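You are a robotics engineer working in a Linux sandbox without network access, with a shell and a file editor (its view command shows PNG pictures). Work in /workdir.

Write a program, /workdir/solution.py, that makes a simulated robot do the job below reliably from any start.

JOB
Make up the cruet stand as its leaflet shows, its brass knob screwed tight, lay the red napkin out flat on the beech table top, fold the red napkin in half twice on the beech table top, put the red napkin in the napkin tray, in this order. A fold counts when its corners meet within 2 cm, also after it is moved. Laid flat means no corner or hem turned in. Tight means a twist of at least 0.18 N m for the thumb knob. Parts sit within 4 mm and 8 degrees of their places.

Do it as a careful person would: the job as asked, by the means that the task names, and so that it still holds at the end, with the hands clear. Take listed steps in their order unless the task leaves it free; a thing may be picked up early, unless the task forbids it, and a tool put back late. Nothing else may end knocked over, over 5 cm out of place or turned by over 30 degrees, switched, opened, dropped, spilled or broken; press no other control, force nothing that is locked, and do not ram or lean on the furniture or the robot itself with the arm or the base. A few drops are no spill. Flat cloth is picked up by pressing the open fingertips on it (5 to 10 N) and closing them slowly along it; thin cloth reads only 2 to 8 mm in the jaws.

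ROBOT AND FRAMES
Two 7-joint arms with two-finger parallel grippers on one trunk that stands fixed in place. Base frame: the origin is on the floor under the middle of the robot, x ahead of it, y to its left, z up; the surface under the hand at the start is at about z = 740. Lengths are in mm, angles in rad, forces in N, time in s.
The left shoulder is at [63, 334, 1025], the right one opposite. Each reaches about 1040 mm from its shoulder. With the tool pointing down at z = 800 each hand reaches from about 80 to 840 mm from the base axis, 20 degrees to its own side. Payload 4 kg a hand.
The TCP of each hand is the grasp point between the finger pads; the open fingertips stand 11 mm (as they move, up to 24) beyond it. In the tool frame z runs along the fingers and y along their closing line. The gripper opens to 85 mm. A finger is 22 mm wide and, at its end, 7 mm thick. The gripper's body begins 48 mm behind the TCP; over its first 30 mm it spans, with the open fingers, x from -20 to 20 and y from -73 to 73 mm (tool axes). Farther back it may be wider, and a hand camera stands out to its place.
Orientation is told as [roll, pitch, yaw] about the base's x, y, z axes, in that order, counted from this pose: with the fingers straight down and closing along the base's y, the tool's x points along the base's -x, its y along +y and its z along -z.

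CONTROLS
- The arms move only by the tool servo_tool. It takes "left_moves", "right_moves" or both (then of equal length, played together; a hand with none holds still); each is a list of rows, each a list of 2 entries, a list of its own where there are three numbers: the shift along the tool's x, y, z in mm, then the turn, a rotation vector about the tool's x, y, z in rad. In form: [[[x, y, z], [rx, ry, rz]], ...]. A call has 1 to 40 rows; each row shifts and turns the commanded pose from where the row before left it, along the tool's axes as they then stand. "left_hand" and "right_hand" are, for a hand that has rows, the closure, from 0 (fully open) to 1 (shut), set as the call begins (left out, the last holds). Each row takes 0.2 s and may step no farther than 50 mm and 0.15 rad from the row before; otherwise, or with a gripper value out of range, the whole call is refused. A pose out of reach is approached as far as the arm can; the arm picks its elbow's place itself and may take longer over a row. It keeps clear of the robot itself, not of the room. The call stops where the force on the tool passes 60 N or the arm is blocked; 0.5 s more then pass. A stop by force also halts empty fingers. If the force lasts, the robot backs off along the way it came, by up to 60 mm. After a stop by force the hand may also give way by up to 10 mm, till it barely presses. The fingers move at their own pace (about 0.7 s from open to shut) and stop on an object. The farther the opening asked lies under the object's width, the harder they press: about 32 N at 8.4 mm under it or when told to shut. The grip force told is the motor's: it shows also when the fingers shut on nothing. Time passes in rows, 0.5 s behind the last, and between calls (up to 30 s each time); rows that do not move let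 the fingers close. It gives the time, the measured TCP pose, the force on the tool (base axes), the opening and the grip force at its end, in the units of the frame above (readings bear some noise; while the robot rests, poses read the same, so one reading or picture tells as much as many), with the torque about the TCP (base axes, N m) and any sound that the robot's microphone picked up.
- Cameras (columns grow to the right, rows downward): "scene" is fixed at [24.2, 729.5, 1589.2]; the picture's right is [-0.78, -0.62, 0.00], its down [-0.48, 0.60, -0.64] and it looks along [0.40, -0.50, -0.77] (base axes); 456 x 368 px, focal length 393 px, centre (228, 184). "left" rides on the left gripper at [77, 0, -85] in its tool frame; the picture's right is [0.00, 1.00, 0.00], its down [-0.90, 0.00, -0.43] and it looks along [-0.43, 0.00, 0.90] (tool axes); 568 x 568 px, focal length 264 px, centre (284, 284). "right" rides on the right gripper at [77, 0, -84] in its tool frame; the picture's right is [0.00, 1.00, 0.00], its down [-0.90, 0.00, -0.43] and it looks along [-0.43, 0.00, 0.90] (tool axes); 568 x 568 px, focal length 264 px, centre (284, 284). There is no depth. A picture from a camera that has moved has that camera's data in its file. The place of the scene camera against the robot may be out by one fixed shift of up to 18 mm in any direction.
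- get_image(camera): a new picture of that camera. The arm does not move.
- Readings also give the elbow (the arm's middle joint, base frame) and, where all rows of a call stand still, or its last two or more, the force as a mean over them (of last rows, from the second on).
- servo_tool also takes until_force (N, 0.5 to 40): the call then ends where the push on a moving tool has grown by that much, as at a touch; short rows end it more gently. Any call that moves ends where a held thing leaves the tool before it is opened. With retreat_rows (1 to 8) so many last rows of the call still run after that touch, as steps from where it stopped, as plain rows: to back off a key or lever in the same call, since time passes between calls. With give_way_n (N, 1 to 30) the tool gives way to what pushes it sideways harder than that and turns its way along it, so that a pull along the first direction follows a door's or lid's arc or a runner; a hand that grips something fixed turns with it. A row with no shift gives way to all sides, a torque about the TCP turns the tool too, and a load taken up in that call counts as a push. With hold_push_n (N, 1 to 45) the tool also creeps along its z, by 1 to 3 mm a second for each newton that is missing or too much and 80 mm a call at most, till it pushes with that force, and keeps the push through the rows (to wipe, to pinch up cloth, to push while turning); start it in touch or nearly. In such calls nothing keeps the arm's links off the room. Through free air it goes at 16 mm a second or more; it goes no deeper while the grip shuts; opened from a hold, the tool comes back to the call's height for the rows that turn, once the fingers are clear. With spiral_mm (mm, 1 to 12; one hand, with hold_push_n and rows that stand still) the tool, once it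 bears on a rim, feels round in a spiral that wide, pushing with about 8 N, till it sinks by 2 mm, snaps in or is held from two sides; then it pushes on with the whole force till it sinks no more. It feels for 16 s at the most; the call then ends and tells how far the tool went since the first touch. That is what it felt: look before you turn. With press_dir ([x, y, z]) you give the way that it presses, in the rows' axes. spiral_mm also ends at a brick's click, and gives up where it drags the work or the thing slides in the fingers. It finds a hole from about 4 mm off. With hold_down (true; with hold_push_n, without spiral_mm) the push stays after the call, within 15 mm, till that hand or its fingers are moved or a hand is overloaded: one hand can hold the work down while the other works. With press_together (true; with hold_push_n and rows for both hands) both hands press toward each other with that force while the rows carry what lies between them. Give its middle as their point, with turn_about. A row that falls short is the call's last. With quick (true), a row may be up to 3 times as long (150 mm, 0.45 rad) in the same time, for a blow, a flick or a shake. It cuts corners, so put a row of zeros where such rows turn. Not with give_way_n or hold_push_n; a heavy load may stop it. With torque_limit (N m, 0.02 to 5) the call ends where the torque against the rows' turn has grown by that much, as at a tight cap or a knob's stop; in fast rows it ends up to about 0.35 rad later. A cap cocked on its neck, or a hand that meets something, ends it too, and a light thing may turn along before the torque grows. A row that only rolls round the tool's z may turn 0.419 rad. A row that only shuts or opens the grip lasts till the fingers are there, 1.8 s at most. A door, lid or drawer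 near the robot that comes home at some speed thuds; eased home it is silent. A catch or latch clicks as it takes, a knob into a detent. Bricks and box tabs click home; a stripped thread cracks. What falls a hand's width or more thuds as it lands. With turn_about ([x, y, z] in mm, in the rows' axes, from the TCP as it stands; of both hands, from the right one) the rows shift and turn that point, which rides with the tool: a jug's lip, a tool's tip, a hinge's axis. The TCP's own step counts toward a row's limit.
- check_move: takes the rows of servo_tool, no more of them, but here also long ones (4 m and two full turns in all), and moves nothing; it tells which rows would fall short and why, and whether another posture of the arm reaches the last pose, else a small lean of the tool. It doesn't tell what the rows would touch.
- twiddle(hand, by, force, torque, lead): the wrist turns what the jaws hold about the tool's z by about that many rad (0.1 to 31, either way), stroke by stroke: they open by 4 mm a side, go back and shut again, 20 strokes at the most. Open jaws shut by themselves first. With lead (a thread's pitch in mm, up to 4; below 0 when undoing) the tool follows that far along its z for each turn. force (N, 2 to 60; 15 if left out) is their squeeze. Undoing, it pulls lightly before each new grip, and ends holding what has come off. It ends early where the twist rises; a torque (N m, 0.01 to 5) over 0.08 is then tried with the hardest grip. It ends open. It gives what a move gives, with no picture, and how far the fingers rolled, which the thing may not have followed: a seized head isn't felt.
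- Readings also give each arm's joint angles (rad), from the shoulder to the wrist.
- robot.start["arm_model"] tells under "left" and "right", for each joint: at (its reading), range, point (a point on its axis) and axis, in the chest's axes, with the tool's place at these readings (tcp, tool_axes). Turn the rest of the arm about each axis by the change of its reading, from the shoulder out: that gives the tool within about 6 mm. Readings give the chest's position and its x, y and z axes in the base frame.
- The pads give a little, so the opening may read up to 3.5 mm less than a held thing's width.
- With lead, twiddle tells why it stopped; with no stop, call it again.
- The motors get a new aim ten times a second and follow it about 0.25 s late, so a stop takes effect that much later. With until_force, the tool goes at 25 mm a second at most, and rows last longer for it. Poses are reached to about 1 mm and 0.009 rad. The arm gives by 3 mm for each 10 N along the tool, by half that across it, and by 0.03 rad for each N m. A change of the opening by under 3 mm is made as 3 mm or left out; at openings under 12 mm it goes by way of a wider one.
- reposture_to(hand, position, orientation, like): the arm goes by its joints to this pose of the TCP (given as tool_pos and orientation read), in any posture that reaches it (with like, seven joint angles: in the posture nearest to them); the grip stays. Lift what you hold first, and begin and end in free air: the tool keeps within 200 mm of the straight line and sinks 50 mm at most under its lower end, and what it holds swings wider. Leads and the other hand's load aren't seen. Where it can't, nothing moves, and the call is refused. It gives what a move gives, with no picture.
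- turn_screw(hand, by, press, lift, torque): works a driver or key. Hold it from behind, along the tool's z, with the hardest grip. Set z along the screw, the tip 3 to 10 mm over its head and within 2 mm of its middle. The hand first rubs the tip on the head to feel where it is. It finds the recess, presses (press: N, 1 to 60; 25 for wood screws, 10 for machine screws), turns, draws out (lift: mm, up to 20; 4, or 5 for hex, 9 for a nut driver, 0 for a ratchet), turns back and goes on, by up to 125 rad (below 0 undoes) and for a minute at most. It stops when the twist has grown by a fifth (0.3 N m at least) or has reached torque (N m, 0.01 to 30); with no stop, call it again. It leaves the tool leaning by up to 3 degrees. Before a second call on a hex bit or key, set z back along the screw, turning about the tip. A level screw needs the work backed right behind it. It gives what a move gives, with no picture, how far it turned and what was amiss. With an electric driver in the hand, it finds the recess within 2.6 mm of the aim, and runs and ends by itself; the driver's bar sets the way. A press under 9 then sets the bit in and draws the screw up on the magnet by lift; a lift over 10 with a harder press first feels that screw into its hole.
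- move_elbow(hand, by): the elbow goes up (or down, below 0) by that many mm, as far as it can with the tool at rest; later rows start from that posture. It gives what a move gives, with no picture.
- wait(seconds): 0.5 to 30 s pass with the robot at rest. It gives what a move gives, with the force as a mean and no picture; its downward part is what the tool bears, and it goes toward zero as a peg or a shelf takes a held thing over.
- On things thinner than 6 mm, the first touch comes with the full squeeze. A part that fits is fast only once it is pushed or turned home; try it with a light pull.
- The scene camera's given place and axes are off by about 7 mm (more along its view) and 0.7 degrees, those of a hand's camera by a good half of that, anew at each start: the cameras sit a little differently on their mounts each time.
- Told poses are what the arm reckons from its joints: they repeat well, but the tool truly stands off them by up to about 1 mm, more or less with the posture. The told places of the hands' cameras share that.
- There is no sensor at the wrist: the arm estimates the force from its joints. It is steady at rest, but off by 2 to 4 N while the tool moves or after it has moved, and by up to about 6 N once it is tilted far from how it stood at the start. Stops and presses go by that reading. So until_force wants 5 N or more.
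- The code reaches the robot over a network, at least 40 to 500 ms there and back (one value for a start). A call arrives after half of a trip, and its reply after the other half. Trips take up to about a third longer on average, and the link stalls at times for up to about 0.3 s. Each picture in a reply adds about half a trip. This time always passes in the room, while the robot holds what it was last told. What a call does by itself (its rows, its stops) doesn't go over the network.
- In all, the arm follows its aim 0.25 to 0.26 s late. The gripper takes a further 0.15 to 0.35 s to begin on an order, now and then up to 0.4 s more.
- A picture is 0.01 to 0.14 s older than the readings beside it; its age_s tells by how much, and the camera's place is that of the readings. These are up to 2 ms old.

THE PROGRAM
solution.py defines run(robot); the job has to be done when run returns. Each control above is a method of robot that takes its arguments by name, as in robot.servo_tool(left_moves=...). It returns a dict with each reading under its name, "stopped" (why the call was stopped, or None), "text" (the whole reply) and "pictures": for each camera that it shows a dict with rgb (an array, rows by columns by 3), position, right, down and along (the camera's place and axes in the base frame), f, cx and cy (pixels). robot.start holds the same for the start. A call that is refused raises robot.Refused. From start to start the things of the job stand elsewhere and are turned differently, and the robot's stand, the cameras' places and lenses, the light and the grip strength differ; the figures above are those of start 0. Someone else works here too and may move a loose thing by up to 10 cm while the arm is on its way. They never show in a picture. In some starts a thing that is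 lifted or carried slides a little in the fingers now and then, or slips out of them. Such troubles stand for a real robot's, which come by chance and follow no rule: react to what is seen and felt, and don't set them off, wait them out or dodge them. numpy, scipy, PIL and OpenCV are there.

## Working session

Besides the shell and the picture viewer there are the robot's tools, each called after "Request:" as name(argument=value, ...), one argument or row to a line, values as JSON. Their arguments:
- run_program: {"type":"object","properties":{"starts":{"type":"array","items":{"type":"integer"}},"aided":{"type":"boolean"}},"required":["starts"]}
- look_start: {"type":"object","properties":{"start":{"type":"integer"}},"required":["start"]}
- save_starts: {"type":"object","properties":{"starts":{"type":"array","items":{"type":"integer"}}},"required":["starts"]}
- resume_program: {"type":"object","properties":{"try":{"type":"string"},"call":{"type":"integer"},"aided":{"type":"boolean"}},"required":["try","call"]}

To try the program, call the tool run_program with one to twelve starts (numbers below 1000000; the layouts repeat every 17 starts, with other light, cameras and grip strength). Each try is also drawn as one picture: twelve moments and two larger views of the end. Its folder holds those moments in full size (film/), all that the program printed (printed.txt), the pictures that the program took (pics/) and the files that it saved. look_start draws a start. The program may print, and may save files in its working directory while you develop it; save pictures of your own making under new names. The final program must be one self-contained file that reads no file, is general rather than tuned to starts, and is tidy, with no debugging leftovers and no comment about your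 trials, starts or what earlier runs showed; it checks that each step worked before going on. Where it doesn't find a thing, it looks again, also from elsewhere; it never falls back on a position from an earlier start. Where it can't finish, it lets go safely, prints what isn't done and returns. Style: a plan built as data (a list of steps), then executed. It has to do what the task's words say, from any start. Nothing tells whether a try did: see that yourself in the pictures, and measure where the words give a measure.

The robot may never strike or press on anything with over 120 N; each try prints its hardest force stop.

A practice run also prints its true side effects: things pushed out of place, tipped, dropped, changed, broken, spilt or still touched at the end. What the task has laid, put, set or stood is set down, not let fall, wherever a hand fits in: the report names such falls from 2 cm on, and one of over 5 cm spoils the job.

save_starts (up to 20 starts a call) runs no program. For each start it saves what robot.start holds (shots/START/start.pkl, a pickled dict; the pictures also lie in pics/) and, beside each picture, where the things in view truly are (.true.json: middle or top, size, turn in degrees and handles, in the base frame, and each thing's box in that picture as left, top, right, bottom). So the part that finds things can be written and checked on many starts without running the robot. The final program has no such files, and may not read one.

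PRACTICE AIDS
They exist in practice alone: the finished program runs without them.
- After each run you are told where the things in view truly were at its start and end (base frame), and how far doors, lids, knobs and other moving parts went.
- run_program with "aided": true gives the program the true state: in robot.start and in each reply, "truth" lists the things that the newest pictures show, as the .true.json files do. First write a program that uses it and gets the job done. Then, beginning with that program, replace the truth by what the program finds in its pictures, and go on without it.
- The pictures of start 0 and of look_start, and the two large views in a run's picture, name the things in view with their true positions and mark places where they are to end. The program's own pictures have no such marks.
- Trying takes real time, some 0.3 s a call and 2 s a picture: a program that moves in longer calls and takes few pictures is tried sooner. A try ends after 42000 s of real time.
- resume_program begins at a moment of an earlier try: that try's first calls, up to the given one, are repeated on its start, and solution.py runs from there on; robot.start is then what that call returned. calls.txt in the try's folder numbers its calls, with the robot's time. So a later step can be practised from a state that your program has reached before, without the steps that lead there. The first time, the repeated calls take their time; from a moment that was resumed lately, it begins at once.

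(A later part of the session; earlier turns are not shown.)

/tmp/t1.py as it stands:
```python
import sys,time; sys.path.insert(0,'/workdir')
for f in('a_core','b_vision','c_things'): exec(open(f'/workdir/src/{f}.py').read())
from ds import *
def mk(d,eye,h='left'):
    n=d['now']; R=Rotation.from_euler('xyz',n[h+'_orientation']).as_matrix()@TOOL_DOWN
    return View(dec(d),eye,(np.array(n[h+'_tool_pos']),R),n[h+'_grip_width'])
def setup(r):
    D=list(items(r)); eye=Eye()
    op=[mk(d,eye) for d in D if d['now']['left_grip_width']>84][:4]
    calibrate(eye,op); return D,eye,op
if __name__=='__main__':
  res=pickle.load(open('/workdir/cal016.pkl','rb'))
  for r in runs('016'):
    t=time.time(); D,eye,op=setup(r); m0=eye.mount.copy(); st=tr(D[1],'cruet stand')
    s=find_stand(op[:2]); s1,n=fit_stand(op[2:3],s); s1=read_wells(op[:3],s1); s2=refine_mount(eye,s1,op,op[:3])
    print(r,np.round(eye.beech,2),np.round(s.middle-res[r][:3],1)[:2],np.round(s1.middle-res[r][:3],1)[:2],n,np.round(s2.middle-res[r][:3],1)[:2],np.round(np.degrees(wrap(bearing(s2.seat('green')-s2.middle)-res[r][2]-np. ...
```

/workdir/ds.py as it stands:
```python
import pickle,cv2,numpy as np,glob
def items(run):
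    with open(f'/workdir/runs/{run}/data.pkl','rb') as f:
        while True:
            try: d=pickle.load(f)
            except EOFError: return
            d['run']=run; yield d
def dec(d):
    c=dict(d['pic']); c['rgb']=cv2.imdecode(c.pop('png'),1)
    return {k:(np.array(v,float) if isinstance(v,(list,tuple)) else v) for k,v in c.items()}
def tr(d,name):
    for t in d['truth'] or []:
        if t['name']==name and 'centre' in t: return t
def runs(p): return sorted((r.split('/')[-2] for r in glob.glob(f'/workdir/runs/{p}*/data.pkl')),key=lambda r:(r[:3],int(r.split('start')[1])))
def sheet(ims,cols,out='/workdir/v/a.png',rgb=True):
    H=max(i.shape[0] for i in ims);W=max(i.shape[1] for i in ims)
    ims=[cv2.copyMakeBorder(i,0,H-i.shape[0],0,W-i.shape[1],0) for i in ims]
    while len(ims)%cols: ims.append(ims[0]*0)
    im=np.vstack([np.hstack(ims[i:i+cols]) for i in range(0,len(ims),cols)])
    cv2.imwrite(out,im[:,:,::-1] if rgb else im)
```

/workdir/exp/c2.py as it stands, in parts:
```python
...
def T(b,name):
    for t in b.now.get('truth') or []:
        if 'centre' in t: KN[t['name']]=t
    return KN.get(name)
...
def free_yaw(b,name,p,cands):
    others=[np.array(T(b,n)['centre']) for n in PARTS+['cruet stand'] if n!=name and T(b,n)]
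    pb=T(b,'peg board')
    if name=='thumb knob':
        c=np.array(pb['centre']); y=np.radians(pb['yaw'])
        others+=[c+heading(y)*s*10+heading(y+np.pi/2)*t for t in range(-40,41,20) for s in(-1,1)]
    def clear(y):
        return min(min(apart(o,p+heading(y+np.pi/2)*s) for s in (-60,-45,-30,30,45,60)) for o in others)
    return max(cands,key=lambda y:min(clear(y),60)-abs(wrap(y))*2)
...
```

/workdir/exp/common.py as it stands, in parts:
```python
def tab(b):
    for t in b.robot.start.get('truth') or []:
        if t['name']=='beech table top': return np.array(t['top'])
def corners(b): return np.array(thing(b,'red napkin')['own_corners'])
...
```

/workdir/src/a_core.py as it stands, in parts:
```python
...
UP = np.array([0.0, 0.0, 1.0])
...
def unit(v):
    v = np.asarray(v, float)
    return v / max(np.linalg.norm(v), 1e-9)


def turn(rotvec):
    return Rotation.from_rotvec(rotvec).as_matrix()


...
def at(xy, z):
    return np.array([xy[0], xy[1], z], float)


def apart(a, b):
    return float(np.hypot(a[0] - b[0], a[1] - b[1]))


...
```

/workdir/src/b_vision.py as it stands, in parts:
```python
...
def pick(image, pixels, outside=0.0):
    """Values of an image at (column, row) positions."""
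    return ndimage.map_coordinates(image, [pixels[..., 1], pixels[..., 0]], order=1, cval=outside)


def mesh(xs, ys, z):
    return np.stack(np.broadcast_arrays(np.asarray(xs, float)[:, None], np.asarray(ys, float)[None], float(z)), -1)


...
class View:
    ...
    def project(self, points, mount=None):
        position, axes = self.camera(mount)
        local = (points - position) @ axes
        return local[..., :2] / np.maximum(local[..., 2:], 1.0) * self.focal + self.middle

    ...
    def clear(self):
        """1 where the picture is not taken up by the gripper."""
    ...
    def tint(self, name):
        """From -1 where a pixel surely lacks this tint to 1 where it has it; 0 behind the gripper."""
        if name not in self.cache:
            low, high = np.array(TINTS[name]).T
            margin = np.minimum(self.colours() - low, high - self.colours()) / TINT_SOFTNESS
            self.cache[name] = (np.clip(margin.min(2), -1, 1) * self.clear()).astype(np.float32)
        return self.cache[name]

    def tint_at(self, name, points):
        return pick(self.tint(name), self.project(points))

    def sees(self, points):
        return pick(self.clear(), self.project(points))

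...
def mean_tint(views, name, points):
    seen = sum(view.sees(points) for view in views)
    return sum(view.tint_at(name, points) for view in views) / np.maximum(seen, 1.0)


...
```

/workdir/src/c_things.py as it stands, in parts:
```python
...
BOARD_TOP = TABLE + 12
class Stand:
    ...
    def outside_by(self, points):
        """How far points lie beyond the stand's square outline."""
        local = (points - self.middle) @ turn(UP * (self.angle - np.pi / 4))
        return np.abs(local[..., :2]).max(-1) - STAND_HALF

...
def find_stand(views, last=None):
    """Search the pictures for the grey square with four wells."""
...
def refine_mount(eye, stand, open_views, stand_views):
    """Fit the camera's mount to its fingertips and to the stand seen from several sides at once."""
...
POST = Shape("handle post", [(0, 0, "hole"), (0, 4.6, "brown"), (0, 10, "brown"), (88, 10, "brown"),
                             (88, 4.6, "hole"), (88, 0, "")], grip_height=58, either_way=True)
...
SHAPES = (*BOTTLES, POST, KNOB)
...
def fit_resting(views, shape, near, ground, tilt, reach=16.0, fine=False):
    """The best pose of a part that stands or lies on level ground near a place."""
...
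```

```bash
cd /workdir && cat >> src/c_things.py <<'E'


def find_part(views, shape, allowed, grounds):
    """Search the pictures for a part, standing or lying on one of these ground levels; None if it isn't there."""
    xs, ys = np.arange(200, 1000, 4.0), np.arange(-450, 900, 4.0)
    found = []
    for ground in grounds:
        for level in {ground + min(shape.radius, shape.height / 2), ground + shape.height / 2}:
            plane = mesh(xs, ys, level)
            shown = mean_tint(views, shape.tint, plane)
            spots = ndimage.gaussian_filter(shown, shape.radius / 8) - ndimage.uniform_filter(np.maximum(shown, 0), 25)
            peaks = (spots == ndimage.maximum_filter(spots, 11)) & allowed(plane, ground) & (spots > -0.5)
            found += [(spots[i, j], xs[i], ys[j], ground) for i, j in zip(*np.nonzero(peaks))]
    tried, fits = [], []
    for _, x, y, ground in sorted(found, reverse=True):
        if len(tried) < 6 and all(apart((x, y), other) > 16 or ground != other[2] for other in tried):
            tried.append((x, y, ground))
            fits += [(fit_resting(views, shape, (x, y), ground, tilt), ground) for tilt in (0.0, np.pi / 2)]
    fits = [part for part, ground in fits if part.score > 0.15 and allowed(part.middle, ground)]
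    return max(fits, key=lambda part: part.score, default=None)


def fit_board(views, post):
    """Points on the top of the peg board, which lies some way round the post on its peg."""
    corners = np.array([[-87.5, -27.5, 0], [27.5, -27.5, 0], [27.5, 27.5, 0], [-87.5, 27.5, 0]])
    sides = list(zip(corners, np.roll(corners, -1, 0)))
    outline = np.vstack([np.linspace(a, b, 16)[1:-1] for a, b in sides])
    outward = np.repeat([np.cross(unit(b - a), UP) for a, b in sides], 14, 0)

    def contrast(angle):
        inner, outer = ((outline + step * outward) @ turn(UP * angle).T + at(post.middle, BOARD_TOP) for step in (-3, 2))
        return sum(np.clip(np.abs(pick(view.light, view.project(inner)) - pick(view.light, view.project(outer))), 0, 0.15)
                   @ view.sees(inner) for view in views)

    angle = max(np.radians(np.arange(0, 360, 1.5)), key=contrast)
    top = mesh(np.linspace(-87.5, 27.5, 24), np.linspace(-27.5, 27.5, 12), 0).reshape(-1, 3)
    peg = np.outer([6, 12, 18], UP)
    return np.vstack([top, peg]) @ turn(UP * angle).T + at(post.middle, BOARD_TOP)


# ---------------------------------------------------------------- the table

class Table:
    """The beech top: its front and left edges, where it is bare, and where the leaflet stands on it."""

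    CELL = 5.0
    XS, YS = np.arange(150, 1150, CELL), np.arange(-750, 900, CELL)

    def __init__(self, views, stand):
        self.plane = mesh(self.XS, self.YS, TABLE)
        beech = np.max([view.tint_at("beech", self.plane) for view in views], 0) > 0.2
        labels, _ = ndimage.label(ndimage.binary_opening(beech, iterations=2))
        self.bare = labels == np.bincount(labels.ravel())[1:].argmax() + 1
        self.front = self.XS[np.argmax(self.bare.sum(1) > 60)]
        self.left = self.YS[::-1][np.argmax(self.bare.sum(0)[::-1] > 30)]
        x, y = self.plane[..., 0], self.plane[..., 1]
        back = ~self.bare & (x > self.front + 380) & (y < self.left - 10) & (y > self.left - 560)
        back &= stand.outside_by(self.plane) > 8
        labels, count = ndimage.label(ndimage.binary_opening(back, np.ones((13, 13))))
        sheet = labels == np.bincount(labels.ravel())[1:].argmax() + 1
        self.leaflet_foot = x[sheet].min()
        across = y[sheet & (x < self.leaflet_foot + 60)]
        self.leaflet_span = across.min(), across.max()

    def leaflet_cloud(self):
        face = mesh(np.arange(0, 100, 3.0), np.arange(self.leaflet_span[0] - 5, self.leaflet_span[1] + 15, 10), 0)
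        face[..., 2] = 2.7 * face[..., 0]
        return face.reshape(-1, 3) + [self.leaflet_foot, 0, TABLE]

    def may_bear(self, points):
        """Where a loose part can rest: on the beech top or the table beside it, but not under the leaflet."""
        x, y = points[..., 0], points[..., 1]
        behind = (x > self.leaflet_foot + 10) & (y > self.leaflet_span[0])
        return (x > self.front - 12) & (x < self.front + 600) & (y < self.left + 200) & (y > self.left - 680) & ~behind
E
cat > /tmp/t2.py <<'E'
import sys; sys.path.insert(0,'/tmp')
from t1 import *
def locate_all(views,table,stand):
    parts={}
    for sh in SHAPES:
        def allowed(P,g):
            ok=table.may_bear(P)&(stand.outside_by(P)>0)
            for o in parts.values():
                if o is not None:
                    for t in np.linspace(-.3,.3,3): ok=ok&(np.linalg.norm((P-o.middle-o.axis*t*o.shape.height)[...,:2],axis=-1)>o.shape.radius+6)
            return ok
        parts[sh]=find_part(views,sh,allowed,[TABLE,BOARD_TOP] if sh is POST else [TABLE])
    return parts
if __name__=='__main__':
  for r in runs('016'):
    t=time.time(); D,eye,op=setup(r); s=find_stand(op[:2]); s=refine_mount(eye,s,op,op[:3]); tb=Table(op[:2],s)
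    K={t['name']:t for d in D[:3] for t in d['truth'] if 'centre' in t or 'beech' in t['name']}
    parts=locate_all(op[:2],tb,s); T=K['beech table top']['top']; Lf=K.get('leaflet',{'centre':[0,0]})['centre']
    bd=fit_board(op[:2],parts[POST])
    print(r[4:],tb.front-T[0]+340,tb.left-T[1]-485,'leaf',tb.leaflet_foot-Lf[0]+96,np.array(tb.leaflet_span)-Lf[1],'board',np.round(bd[:-3].mean(0)-K['peg board']['centre'])[:2],*[f"{sh.name[:4]} {np.round(p.middle-K[sh.name]['centre']).astype(int).tolist()} t{p.tilt:.0f} {p.score:.2f}".replace(', ',',') if p else sh.name+' NONE' for sh,p in parts.items()],round(time.time()-t,1))
E
python3 /tmp/t2.py
```

```text
start1 -8.0 10.0 leaf 3.0 [-209.  211.] board [-1. -0.] rice [-1,-2,0] t0 0.67 sesa [0,1,0] t0 0.45 pepp [0,1,0] t0 0.55 salt [-1,0,0] t0 0.85 hand [-1,0,0] t0 0.63 thum [-2,-1,3] t2 0.77 3.4
start2 -8.0 10.0 leaf -5.0 [-219.  216.] board [0. 1.] rice [0,2,0] t0 0.78 sesa [0,0,0] t0 0.37 pepp [1,1,0] t0 0.72 salt [490,-225,-20] t2 0.86 hand [0,0,0] t0 0.67 thum [-1,-2,3] t2 0.79 3.4
start3 -8.0 10.0 leaf -6.0 [-222.  218.] board [ 1. -1.] rice [2,2,0] t0 0.68 sesa [1,1,0] t0 0.43 pepper shaker NONE salt [2,1,0] t0 0.80 hand [1,0,0] t0 0.62 thum [1,0,3] t2 0.79 3.4
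start4 -8.0 5.0 leaf -4.0 [-222.  213.] board [ 0. -1.] rice [0,-1,0] t0 0.54 sesa [1,0,0] t0 0.51 pepp [0,0,0] t0 0.67 salt [-1,0,0] t0 0.83 hand [0,-1,0] t0 0.57 thum [0,-2,-2] t2 0.83 3.1Traceback (most recent call last):
  File "/tmp/t2.py", line 19, in <module>
    bd=fit_board(op[:2],parts[POST])
  File "<string>", line 253, in fit_board
  File "<string>", line 249, in contrast
  File "<string>", line 249, in <genexpr>
AttributeError: 'NoneType' object has no attribute 'middle'
```

```bash
cd /workdir && cat > /tmp/t3.py <<'E'
import sys; sys.path.insert(0,'/tmp')
from t1 import *
ims=[]
pal={'beech':(150,120,70),'blue':(0,0,255),'black':(60,60,60),'white':(255,255,255),'grey':(255,0,255),'yellow':(255,255,0),'green':(0,200,0),'brown':(255,0,0)}
for r in ['016_start5','016_start8','016_start6','016_start4']:
    D,eye,op=setup(r); v=op[1]
    im=np.zeros((568,568,3),np.uint8)
    for k,c in pal.items(): im[v.tint(k)>0]=c
    im[v.clear()==0]=dec(D[1])['rgb'][v.clear()==0]//2+60
    ims+=[dec(D[1])['rgb'][:480],im[:480]]
sheet(ims,4)
E
python3 /tmp/t3.py
```

```text
(no output)
```

View /workdir/v/a.png

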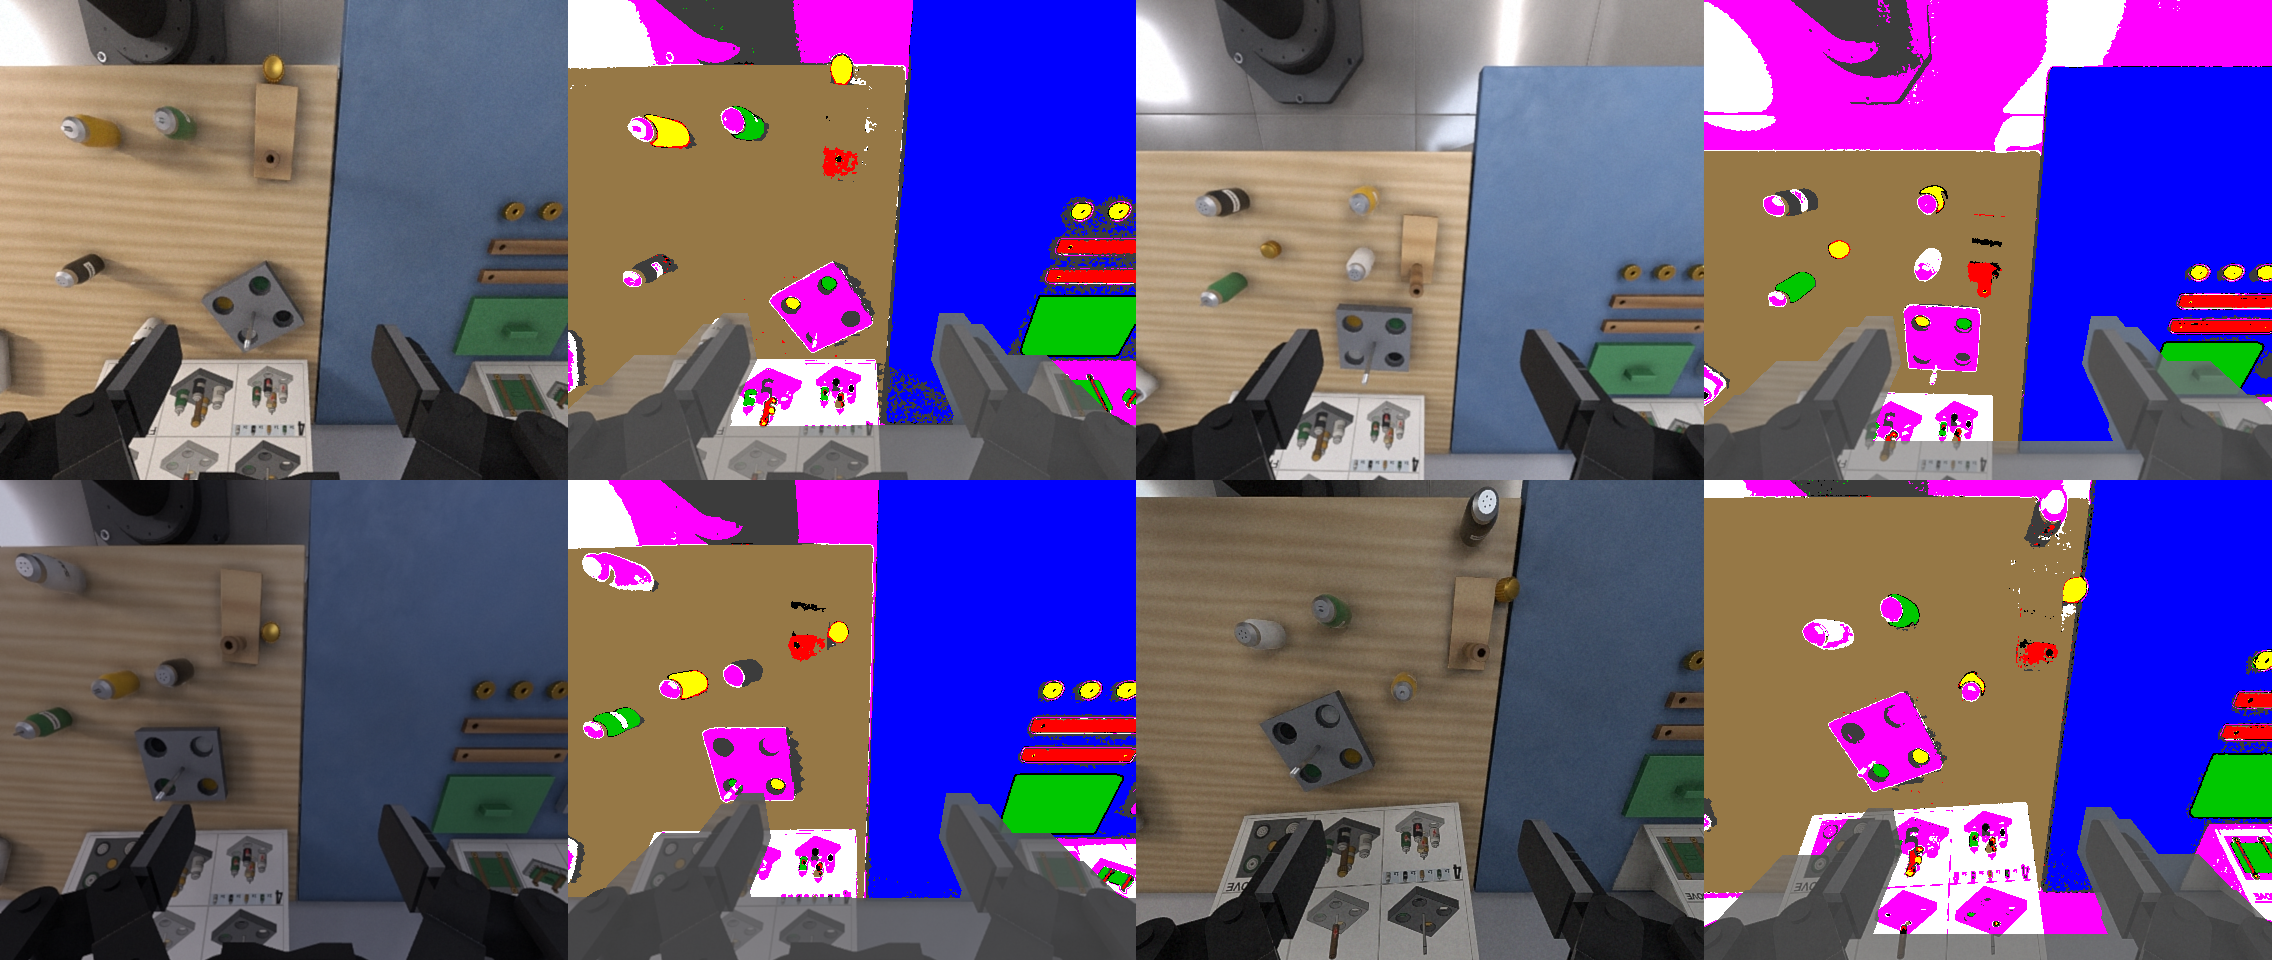

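```bash
cd /workdir && ls && cat src/a_core.py && cat mk.sh
```

```text
__pycache__
cal016.pkl
ds.py
exp
lib0.py
m.py
mk.sh
mont.py
pics
pv.py
runs
shots
solution.py
src
start0
truth.py
v
"""Cruet stand and napkin: assemble the stand, then spread, fold and stow the napkin."""
import itertools

import cv2
import numpy as np
from scipy import ndimage, optimize
from scipy.spatial.transform import Rotation

HANDS = ("left", "right")
UP = np.array([0.0, 0.0, 1.0])
TOOL_DOWN = np.diag([-1.0, 1.0, -1.0])
STILL = [[0.0, 0.0, 0.0], [0.0, 0.0, 0.0]]
FULL_OPENING = 85.0


class Failed(Exception):
    """A step did not work out; the plan may try it again."""


# ---------------------------------------------------------------- geometry

def unit(v):
    v = np.asarray(v, float)
    return v / max(np.linalg.norm(v), 1e-9)


def turn(rotvec):
    return Rotation.from_rotvec(rotvec).as_matrix()


def rotvec_of(matrix):
    return Rotation.from_matrix(matrix).as_rotvec()


def wrap(angle):
    return (angle + np.pi) % (2 * np.pi) - np.pi


def heading(angle):
    return np.array([np.cos(angle), np.sin(angle), 0.0])


def bearing(v):
    return float(np.arctan2(v[1], v[0]))


def at(xy, z):
    return np.array([xy[0], xy[1], z], float)


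def apart(a, b):
    return float(np.hypot(a[0] - b[0], a[1] - b[1]))


def down(yaw=0.0, lean=0.0, toward=None):
    """Tool axes: fingers down, camera trailing behind heading `yaw`, tips leaning `toward` a heading."""
    toward = yaw if toward is None else toward
    return turn(np.cross(heading(toward), UP) * lean) @ turn(UP * yaw) @ TOOL_DOWN


def tip_reach(opening):
    """How far the fingertips stand beyond the TCP at this opening."""
    return float(np.interp(opening, [0, 20, 36, 50, 65, 85], [24.0, 23.8, 22.5, 20.5, 17.5, 11.0]))


# ---------------------------------------------------------------- arm model

class Arm:
    """Kinematics of one arm, to foresee what it reaches and how its wrist winds up."""

    def __init__(self, model, chest):
        self.zero = np.array(model["at"])
        self.limit = np.array(model["range"])
        self.points = np.array(model["point"]) + chest
        self.axes = np.array([unit(a) for a in model["axis"]])
        self.tcp = np.array(model["tcp"]) + chest
        self.tool = Rotation.from_matrix(np.array(model["tool_axes"]).T).as_matrix()
        self.shoulder = self.points[1]

    def forward(self, q):
        spins = turn(self.axes * (q - self.zero)[:, None])
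        rot, shift, points, axes = np.eye(3), np.zeros(3), [], []
        for spin, point, axis in zip(spins, self.points, self.axes):
            points.append(rot @ point + shift)
            axes.append(rot @ axis)
            shift = shift + rot @ (point - spin @ point)
            rot = rot @ spin
        return rot @ self.tcp + shift, rot @ self.tool, np.array(points), np.array(axes)

    def follow(self, q, poses):
        """Joint angles after tracking these poses with an endless last joint, and the worst miss in mm."""
        q, worst = np.array(q, float), 0.0
        low, high = self.limit[:6, 0] + 0.05, self.limit[:6, 1] - 0.05
        low[3] = 0.25
        for position, axes in poses:
            for _ in range(8):
                p, r, points, joints = self.forward(q)
                error = np.r_[(position - p) / 300, rotvec_of(axes @ r.T)]
                if np.linalg.norm(error) < 0.004:
                    break
                jac = np.vstack([np.cross(joints, p - points).T / 300, joints.T])
                ease = np.r_[np.clip(np.minimum(q[:6] - low, high - q[:6]) / 0.3, 0.15, 1), 1]
                step = ease * (jac.T @ np.linalg.solve(jac * ease @ jac.T + 2e-3 * np.eye(6), error))
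                q += step / max(1.0, np.abs(step).max() / 0.4)
                q[:6] = np.clip(q[:6], low, high)
            worst = max(worst, 300 * np.linalg.norm(error))
        return q, worst

    def stretch(self, position, axes):
        """Share of the arm's length that it takes to put the wrist behind this pose."""
        hand = np.linalg.norm(self.tcp - self.points[5])
        length = np.linalg.norm(self.points[3] - self.points[1]) + np.linalg.norm(self.points[5] - self.points[3])
        return np.linalg.norm(position - hand * axes[:, 2] - self.shoulder) / length


# ---------------------------------------------------------------- motion

def glide(start, end, count, spin=0):
    """Poses on the straight way from one pose to another, with `spin` more full turns of the wrist."""
    swing = rotvec_of(start[1].T @ end[1])
    return [(start[0] + (end[0] - start[0]) * t, start[1] @ turn(swing * t) @ turn(UP * 2 * np.pi * spin * t))
            for t in np.arange(1, count + 1) / count]


def rows_needed(start, end, step, spin=0, swing=0.14):
    twist = rotvec_of(start[1].T @ end[1])
    angle = np.hypot(np.linalg.norm(twist[:2]), twist[2] + 2 * np.pi * spin)
    if spin:
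        angle += np.linalg.norm(twist[:2])
    return int(max(1, np.ceil(np.linalg.norm(end[0] - start[0]) / step), np.ceil(angle / swing)))


class Body:
    """The robot's two hands: readings, the poses last commanded, and moves in the base frame."""

    def __init__(self, robot):
        self.robot = robot
        self.now = dict(robot.start)
        chest = np.array(self.now["chest position"], float)
        self.arms = {h: Arm(robot.start["arm_model"][h], chest) for h in HANDS}
        self.aim = {h: self.pose(h) for h in HANDS}

    def pose(self, hand):
        axes = Rotation.from_euler("xyz", self.now[hand + "_orientation"]).as_matrix() @ TOOL_DOWN
        return np.array(self.now[hand + "_tool_pos"], float), axes

    def width(self, hand):
        return self.now[hand + "_grip_width"]

    def force(self, hand):
        return np.array(self.now[hand + "_wrist_force"], float)

    def joints(self, hand):
        return np.array(self.now[hand + "_joint angles"], float)

    def call(self, control, **arguments):
        reply = getattr(self.robot, control)(**arguments)
        self.now.update(reply)
        return reply

    def play(self, paths, opening=None, **options):
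        """Lead the hands through these poses, one a row. Returns why it ended early, or None."""
        for hand, width in (opening or {}).items():
            options[hand + "_hand"] = float(np.clip(1 - width / FULL_OPENING, 0, 1))
        total = len(next(iter(paths.values())))
        for first in range(0, total, 40):
            moves = {}
            for hand, path in paths.items():
                moves[hand + "_moves"] = rows = []
                for position, axes in path[first:first + 40]:
                    p, r = self.aim[hand]
                    rows.append([(r.T @ (position - p)).tolist(), rotvec_of(r.T @ axes).tolist()])
                    self.aim[hand] = (position, axes)
            reply = self.call("servo_tool", **moves, **options)
            short = next((key for key in reply if "out of reach" in key), None)
            trouble = reply["stopped"] or short
            for hand in paths:
                (p, r), (aim_p, aim_r) = self.pose(hand), self.aim[hand]
                if trouble or np.linalg.norm(p - aim_p) > 2.5 or np.linalg.norm(rotvec_of(r.T @ aim_r)) > 0.025:
                    self.aim[hand] = (p, r)
            if trouble:
                return trouble
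        return None

    def foresee(self, hand, poses):
        """Joint angles and worst miss if the hand went through these poses by the short way."""
        way, last = [], self.aim[hand]
        for pose in poses:
            way += glide(last, pose, rows_needed(last, pose, 80, swing=0.35))
            last = pose
        return self.arms[hand].follow(self.joints(hand), way)

    def move(self, goals, step=45.0, swing=0.14, unwind=False, then=(), **options):
        """Move hands straight to {hand: (position, axes)}; with `unwind` the wrist may go the long way round."""
        goals = {h: (np.array(p, float), self.aim[h][1] if r is None else r) for h, (p, r) in goals.items()}
        spins = dict.fromkeys(goals, 0)
        if unwind:
            for hand, goal in goals.items():
                wrist = [self.foresee(hand, [goal, *then][:n + 1])[0][6] for n in range(len(then) + 1)]
                middle = (max(wrist) + min(wrist)) / 2
                if np.abs(wrist).max() > 2.9 and abs(middle) > np.pi:
                    arm = self.arms[hand]
                    spins[hand] = -int(np.sign(middle) * np.sign(arm.axes[6] @ arm.tool[:, 2]))
        count = max(rows_needed(self.aim[h], g, step, spins[h], swing) for h, g in goals.items())
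        return self.play({h: glide(self.aim[h], g, count, spins[h]) for h, g in goals.items()}, **options)

    def go(self, hand, position, axes=None, opening=None, **options):
        opening = None if opening is None else {hand: opening}
        return self.move({hand: (position, axes)}, opening=opening, **options)

    def shift(self, hand, by, **options):
        return self.go(hand, self.aim[hand][0] + np.array(by, float), **options)

    def jaws(self, hand, opening, rows=1, **options):
        return self.play({hand: [self.aim[hand]] * rows}, {hand: opening}, **options)

    def settle(self, hand, position, axes, within=0.6):
        """Trim the commanded pose till the measured one is where it should be."""
        for _ in range(4):
            p, r = self.pose(hand)
            if np.linalg.norm(position - p) < within and np.linalg.norm(rotvec_of(r.T @ axes)) < 0.008:
                break
            aim_p, aim_r = self.aim[hand]
            self.go(hand, aim_p + 0.8 * (position - p), turn(0.8 * rotvec_of(axes @ r.T)) @ aim_r)
#!/bin/bash
cd /workdir; cat src/[a-y]_*.py src/z_dev.py exp/common.py $1 > solution.py; python3 -m py_compile solution.py
```

```bash
cd /workdir && cat src/b_vision.py
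```

```text
# ---------------------------------------------------------------- cameras

TABLE = 740.0
ENDLESS = 9.0

# Bounds on log brightness, log red/green and log green/blue, each counted from the beech top's.
TINTS = {
    "beech": ((-0.9, 0.6), (-0.07, 0.075), (-0.10, 0.11)),
    "blue": ((-1.0, 0.3), (-0.50, -0.25), (-0.65, -0.37)),
    "grey": ((-0.9, 0.1), (-0.23, -0.07), (-0.37, -0.15)),
    "white": ((-0.7, ENDLESS), (-0.22, -0.02), (-0.33, -0.09)),
    "steel": ((-0.7, ENDLESS), (-0.24, -0.04), (-0.36, -0.12)),
    "black": ((-ENDLESS, -0.5), (-0.35, 0.075), (-0.50, 0.12)),
    "yellow": ((-1.7, ENDLESS), (-0.04, 0.40), (0.25, ENDLESS)),
    "green": ((-2.0, 0.2), (-ENDLESS, -0.12), (-0.08, 0.45)),
    "brown": ((-1.4, -0.2), (0.06, 0.30), (-0.08, 0.32)),
    "hole": ((-ENDLESS, -1.15), (-ENDLESS, ENDLESS), (-ENDLESS, ENDLESS)),
}
TINT_SOFTNESS = np.array([0.2, 0.03, 0.06])

# Edges of one open fingertip in the tool frame, each with its brighter side on the right.
FINGER_EDGES = (((11, 44.1, -26), (11, 44.1, 3)), ((11, 49.4, -6), (11, 49.4, -24)),
                ((7, 42.5, 9.2), (-7, 42.5, 9.2)), ((-10.5, 42.5, 1), (-10.5, 42.5, -16)))
MOUNT_SPREAD = np.array([4.0, 4.0, 7.0, 0.007, 0.007, 0.007])


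def pick(image, pixels, outside=0.0):
    """Values of an image at (column, row) positions."""
    return ndimage.map_coordinates(image, [pixels[..., 1], pixels[..., 0]], order=1, cval=outside)


def mesh(xs, ys, z):
    return np.stack(np.broadcast_arrays(np.asarray(xs, float)[:, None], np.asarray(ys, float)[None], float(z)), -1)


def ring(count):
    angles = np.arange(count) * 2 * np.pi / count
    return np.stack([np.cos(angles), np.sin(angles), 0 * angles], 1)


def hand_boxes(opening):
    """The gripper as boxes (lowest corner, highest corner) in the tool frame."""
    gap, tip = opening / 2, tip_reach(opening)
    finger = [((-11, gap, tip - 8), (11, gap + 7.5, tip)), ((-11, gap, tip - 30), (11, gap + 12, tip - 8)),
              ((-14, gap, tip - 48), (14, gap + 22, tip - 30))]
    mirrored = [((low[0], -high[1], low[2]), (high[0], -low[1], high[2])) for low, high in finger]
    wide = 62 + 0.13 * opening
    rest = [((-20, -wide + 14, -48), (20, -gap, tip - 48)), ((-20, gap, -48), (20, wide - 14, tip - 48)),
            ((-20, -wide, -78), (20, wide, -48)), ((-44, -wide, -110), (44, wide, -78)),
            ((-48, -48, -300), (48, 48, -110)), ((40, -26, -125), (100, 26, -70))]
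    return np.array(finger + mirrored + rest, float)


class Eye:
    """What has been learnt about a hand camera: how it sits on its mount and how it renders beech."""

    def __init__(self):
        self.mount = np.zeros(6)
        self.beech = None


class View:
    """One picture from a hand camera."""

    def __init__(self, picture, eye, tool, opening):
        self.eye, self.tool, self.opening = eye, tool, opening
        self.focal, self.middle = picture["f"], np.array([picture["cx"], picture["cy"]]) - 0.5
        axes = np.array([picture["right"], picture["down"], picture["along"]], float).T
        self.told = np.array(picture["position"], float), Rotation.from_matrix(axes).as_matrix()
        rgb = np.asarray(picture["rgb"], np.float32)
        self.light = np.log(rgb.mean(2) + 10)
        logs = np.log(cv2.GaussianBlur(rgb, (0, 0), 0.6) + 6)
        self.logs = np.dstack([logs.mean(2), logs[..., 0] - logs[..., 1], logs[..., 1] - logs[..., 2]])
        self.cache = {}

    def camera(self, mount=None):
        mount = self.eye.mount if mount is None else mount
        return self.told[0] + self.told[1] @ mount[:3], self.told[1] @ turn(mount[3:])

    def project(self, points, mount=None):
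        position, axes = self.camera(mount)
        local = (points - position) @ axes
        return local[..., :2] / np.maximum(local[..., 2:], 1.0) * self.focal + self.middle

    def from_tool(self, points):
        return self.tool[0] + np.asarray(points, float) @ self.tool[1].T

    def clear(self):
        """1 where the picture is not taken up by the gripper."""
        if "clear" not in self.cache:
            mask = self.cache["clear"] = np.ones(self.light.shape, np.float32)
            for low, high in hand_boxes(self.opening)[:-2]:
                corners = np.array(list(itertools.product(*zip(low - 1.5, high + 1.5))))
                corners[:, 0] = np.minimum(corners[:, 0], 30)
                pixels = np.clip(self.project(self.from_tool(corners)), -2000, 2000)
                cv2.fillConvexPoly(mask, cv2.convexHull(pixels.astype(np.int32)), 0)
            mask[int(0.8 * len(mask)):] = 0
        return self.cache["clear"]

    def colours(self):
        """Log brightness, red/green and green/blue, counted from the beech top's."""
        if "colours" not in self.cache:
            colours = self.cache["colours"] = self.logs - self.eye.beech
            beech = (np.abs(colours) < [0.9, 0.04, 0.06]).all(2) & (self.clear() > 0)
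            if beech.sum() > 5000:
                colours[..., 0] -= np.median(colours[beech, 0])
        return self.cache["colours"]

    def tint(self, name):
        """From -1 where a pixel surely lacks this tint to 1 where it has it; 0 behind the gripper."""
        if name not in self.cache:
            low, high = np.array(TINTS[name]).T
            margin = np.minimum(self.colours() - low, high - self.colours()) / TINT_SOFTNESS
            self.cache[name] = (np.clip(margin.min(2), -1, 1) * self.clear()).astype(np.float32)
        return self.cache[name]

    def tint_at(self, name, points):
        return pick(self.tint(name), self.project(points))

    def sees(self, points):
        return pick(self.clear(), self.project(points))

    def contour(self, points, tangents, mount=None):
        """An edge in the picture, for fit_edges."""
        return self.light, self.project(points, mount), self.project(points + 0.3 * tangents, mount)


def mean_tint(views, name, points):
    seen = sum(view.sees(points) for view in views)
    return sum(view.tint_at(name, points) for view in views) / np.maximum(seen, 1.0)


def right_of(pixels, ahead):
    along = ahead - pixels
    along /= np.maximum(np.linalg.norm(along, axis=-1, keepdims=True), 1e-9)
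    return np.stack([-along[..., 1], along[..., 0]], -1)


def find_edges(image, pixels, ahead, reach):
    """The steepest rise to the right near each point of a contour: its place, the normal, and whether it is there."""
    normals, steps = right_of(pixels, ahead), np.arange(-reach - 1.5, reach + 1.6, 0.125)
    lines = pixels[:, None] + normals[:, None] * steps[:, None]
    profile = sum(pick(image, lines + side * normals[:, None, ::-1] * [1, -1], np.nan) for side in (-1, 0, 1)) / 3
    rise = np.nan_to_num(ndimage.gaussian_filter1d(profile, 6, axis=1, order=1)[:, 12:-12] * 8)
    return pixels + normals * steps[12:-12][rise.argmax(1), None], normals, rise.max(1) > 0.04


def fit_edges(contours, guess, spread, reaches):
    """Parameters that lay contours(parameters) on the pictures' edges, and how many of their points then fit."""
    guess = best = np.array(guess, float)
    for reach in reaches:
        edges = [find_edges(*contour, reach) for contour in contours(best)]

        def misses(trial):
            gaps = [((contour[1] - place) * normal).sum(1)[found]
                    for contour, (place, normal, found) in zip(contours(trial), edges)]
            return np.concatenate([(trial - guess) / spread, *gaps])

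        result = optimize.least_squares(misses, best, loss="cauchy", f_scale=max(reach / 5, 0.5), x_scale=spread)
        best = result.x
    return best, int((np.abs(result.fun[len(guess):]) < 0.8).sum())


def finger_contour(views):
    """The open fingertips as a function of the mount, in the median of these pictures."""
    image, view = np.median([view.light for view in views], 0), views[0]
    lines = [(np.array(a) * [1, side, 1], np.array(b) * [1, side, 1], side)
             for a, b in FINGER_EDGES for side in (1, -1)]
    points = view.from_tool(np.vstack([np.linspace(a, b, 12) for a, b, _ in lines]))
    tangents = np.repeat([unit(b - a) * side for a, b, side in lines], 12, 0) @ view.tool[1].T
    return lambda mount: (image, *view.contour(points, tangents, mount)[1:])


def calibrate(eye, views):
    """Learn a camera's mount from its own fingertips, and its colour of beech, from views of the table."""
    contour = finger_contour(views)
    image = cv2.GaussianBlur(contour(np.zeros(6))[0], (0, 0), 1.2)

    def contrast(mount):
        _, pixels, ahead = contour(mount)
        across = 2 * right_of(pixels, ahead)
        return np.clip(pick(image, pixels + across) - pick(image, pixels - across), -0.4, 0.4).sum()

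    sideways, forward = np.arange(-9, 9.1, 1.5), np.arange(-18, 18.1, 3.0)
    rough = max((np.r_[shift, 0, 0, 0] for shift in itertools.product(sideways, sideways, forward)), key=contrast)
    eye.mount, fitting = fit_edges(lambda mount: [contour(mount)], rough, MOUNT_SPREAD, (5, 3, 2))
    if fitting < 48:
        raise Failed("the camera does not show the fingertips clearly")
    samples = np.vstack([view.logs[20:300:4, 80:-80:4].reshape(-1, 3) for view in views])
    woody = samples[(samples[:, 1] > 0.04) & (samples[:, 1] < 0.3) & (samples[:, 2] > 0.06) & (samples[:, 2] < 0.5)]
    eye.beech = np.median(woody, 0)
    eye.beech = np.median(woody[(np.abs(woody - eye.beech) < [0.5, 0.05, 0.08]).all(1)], 0)
```

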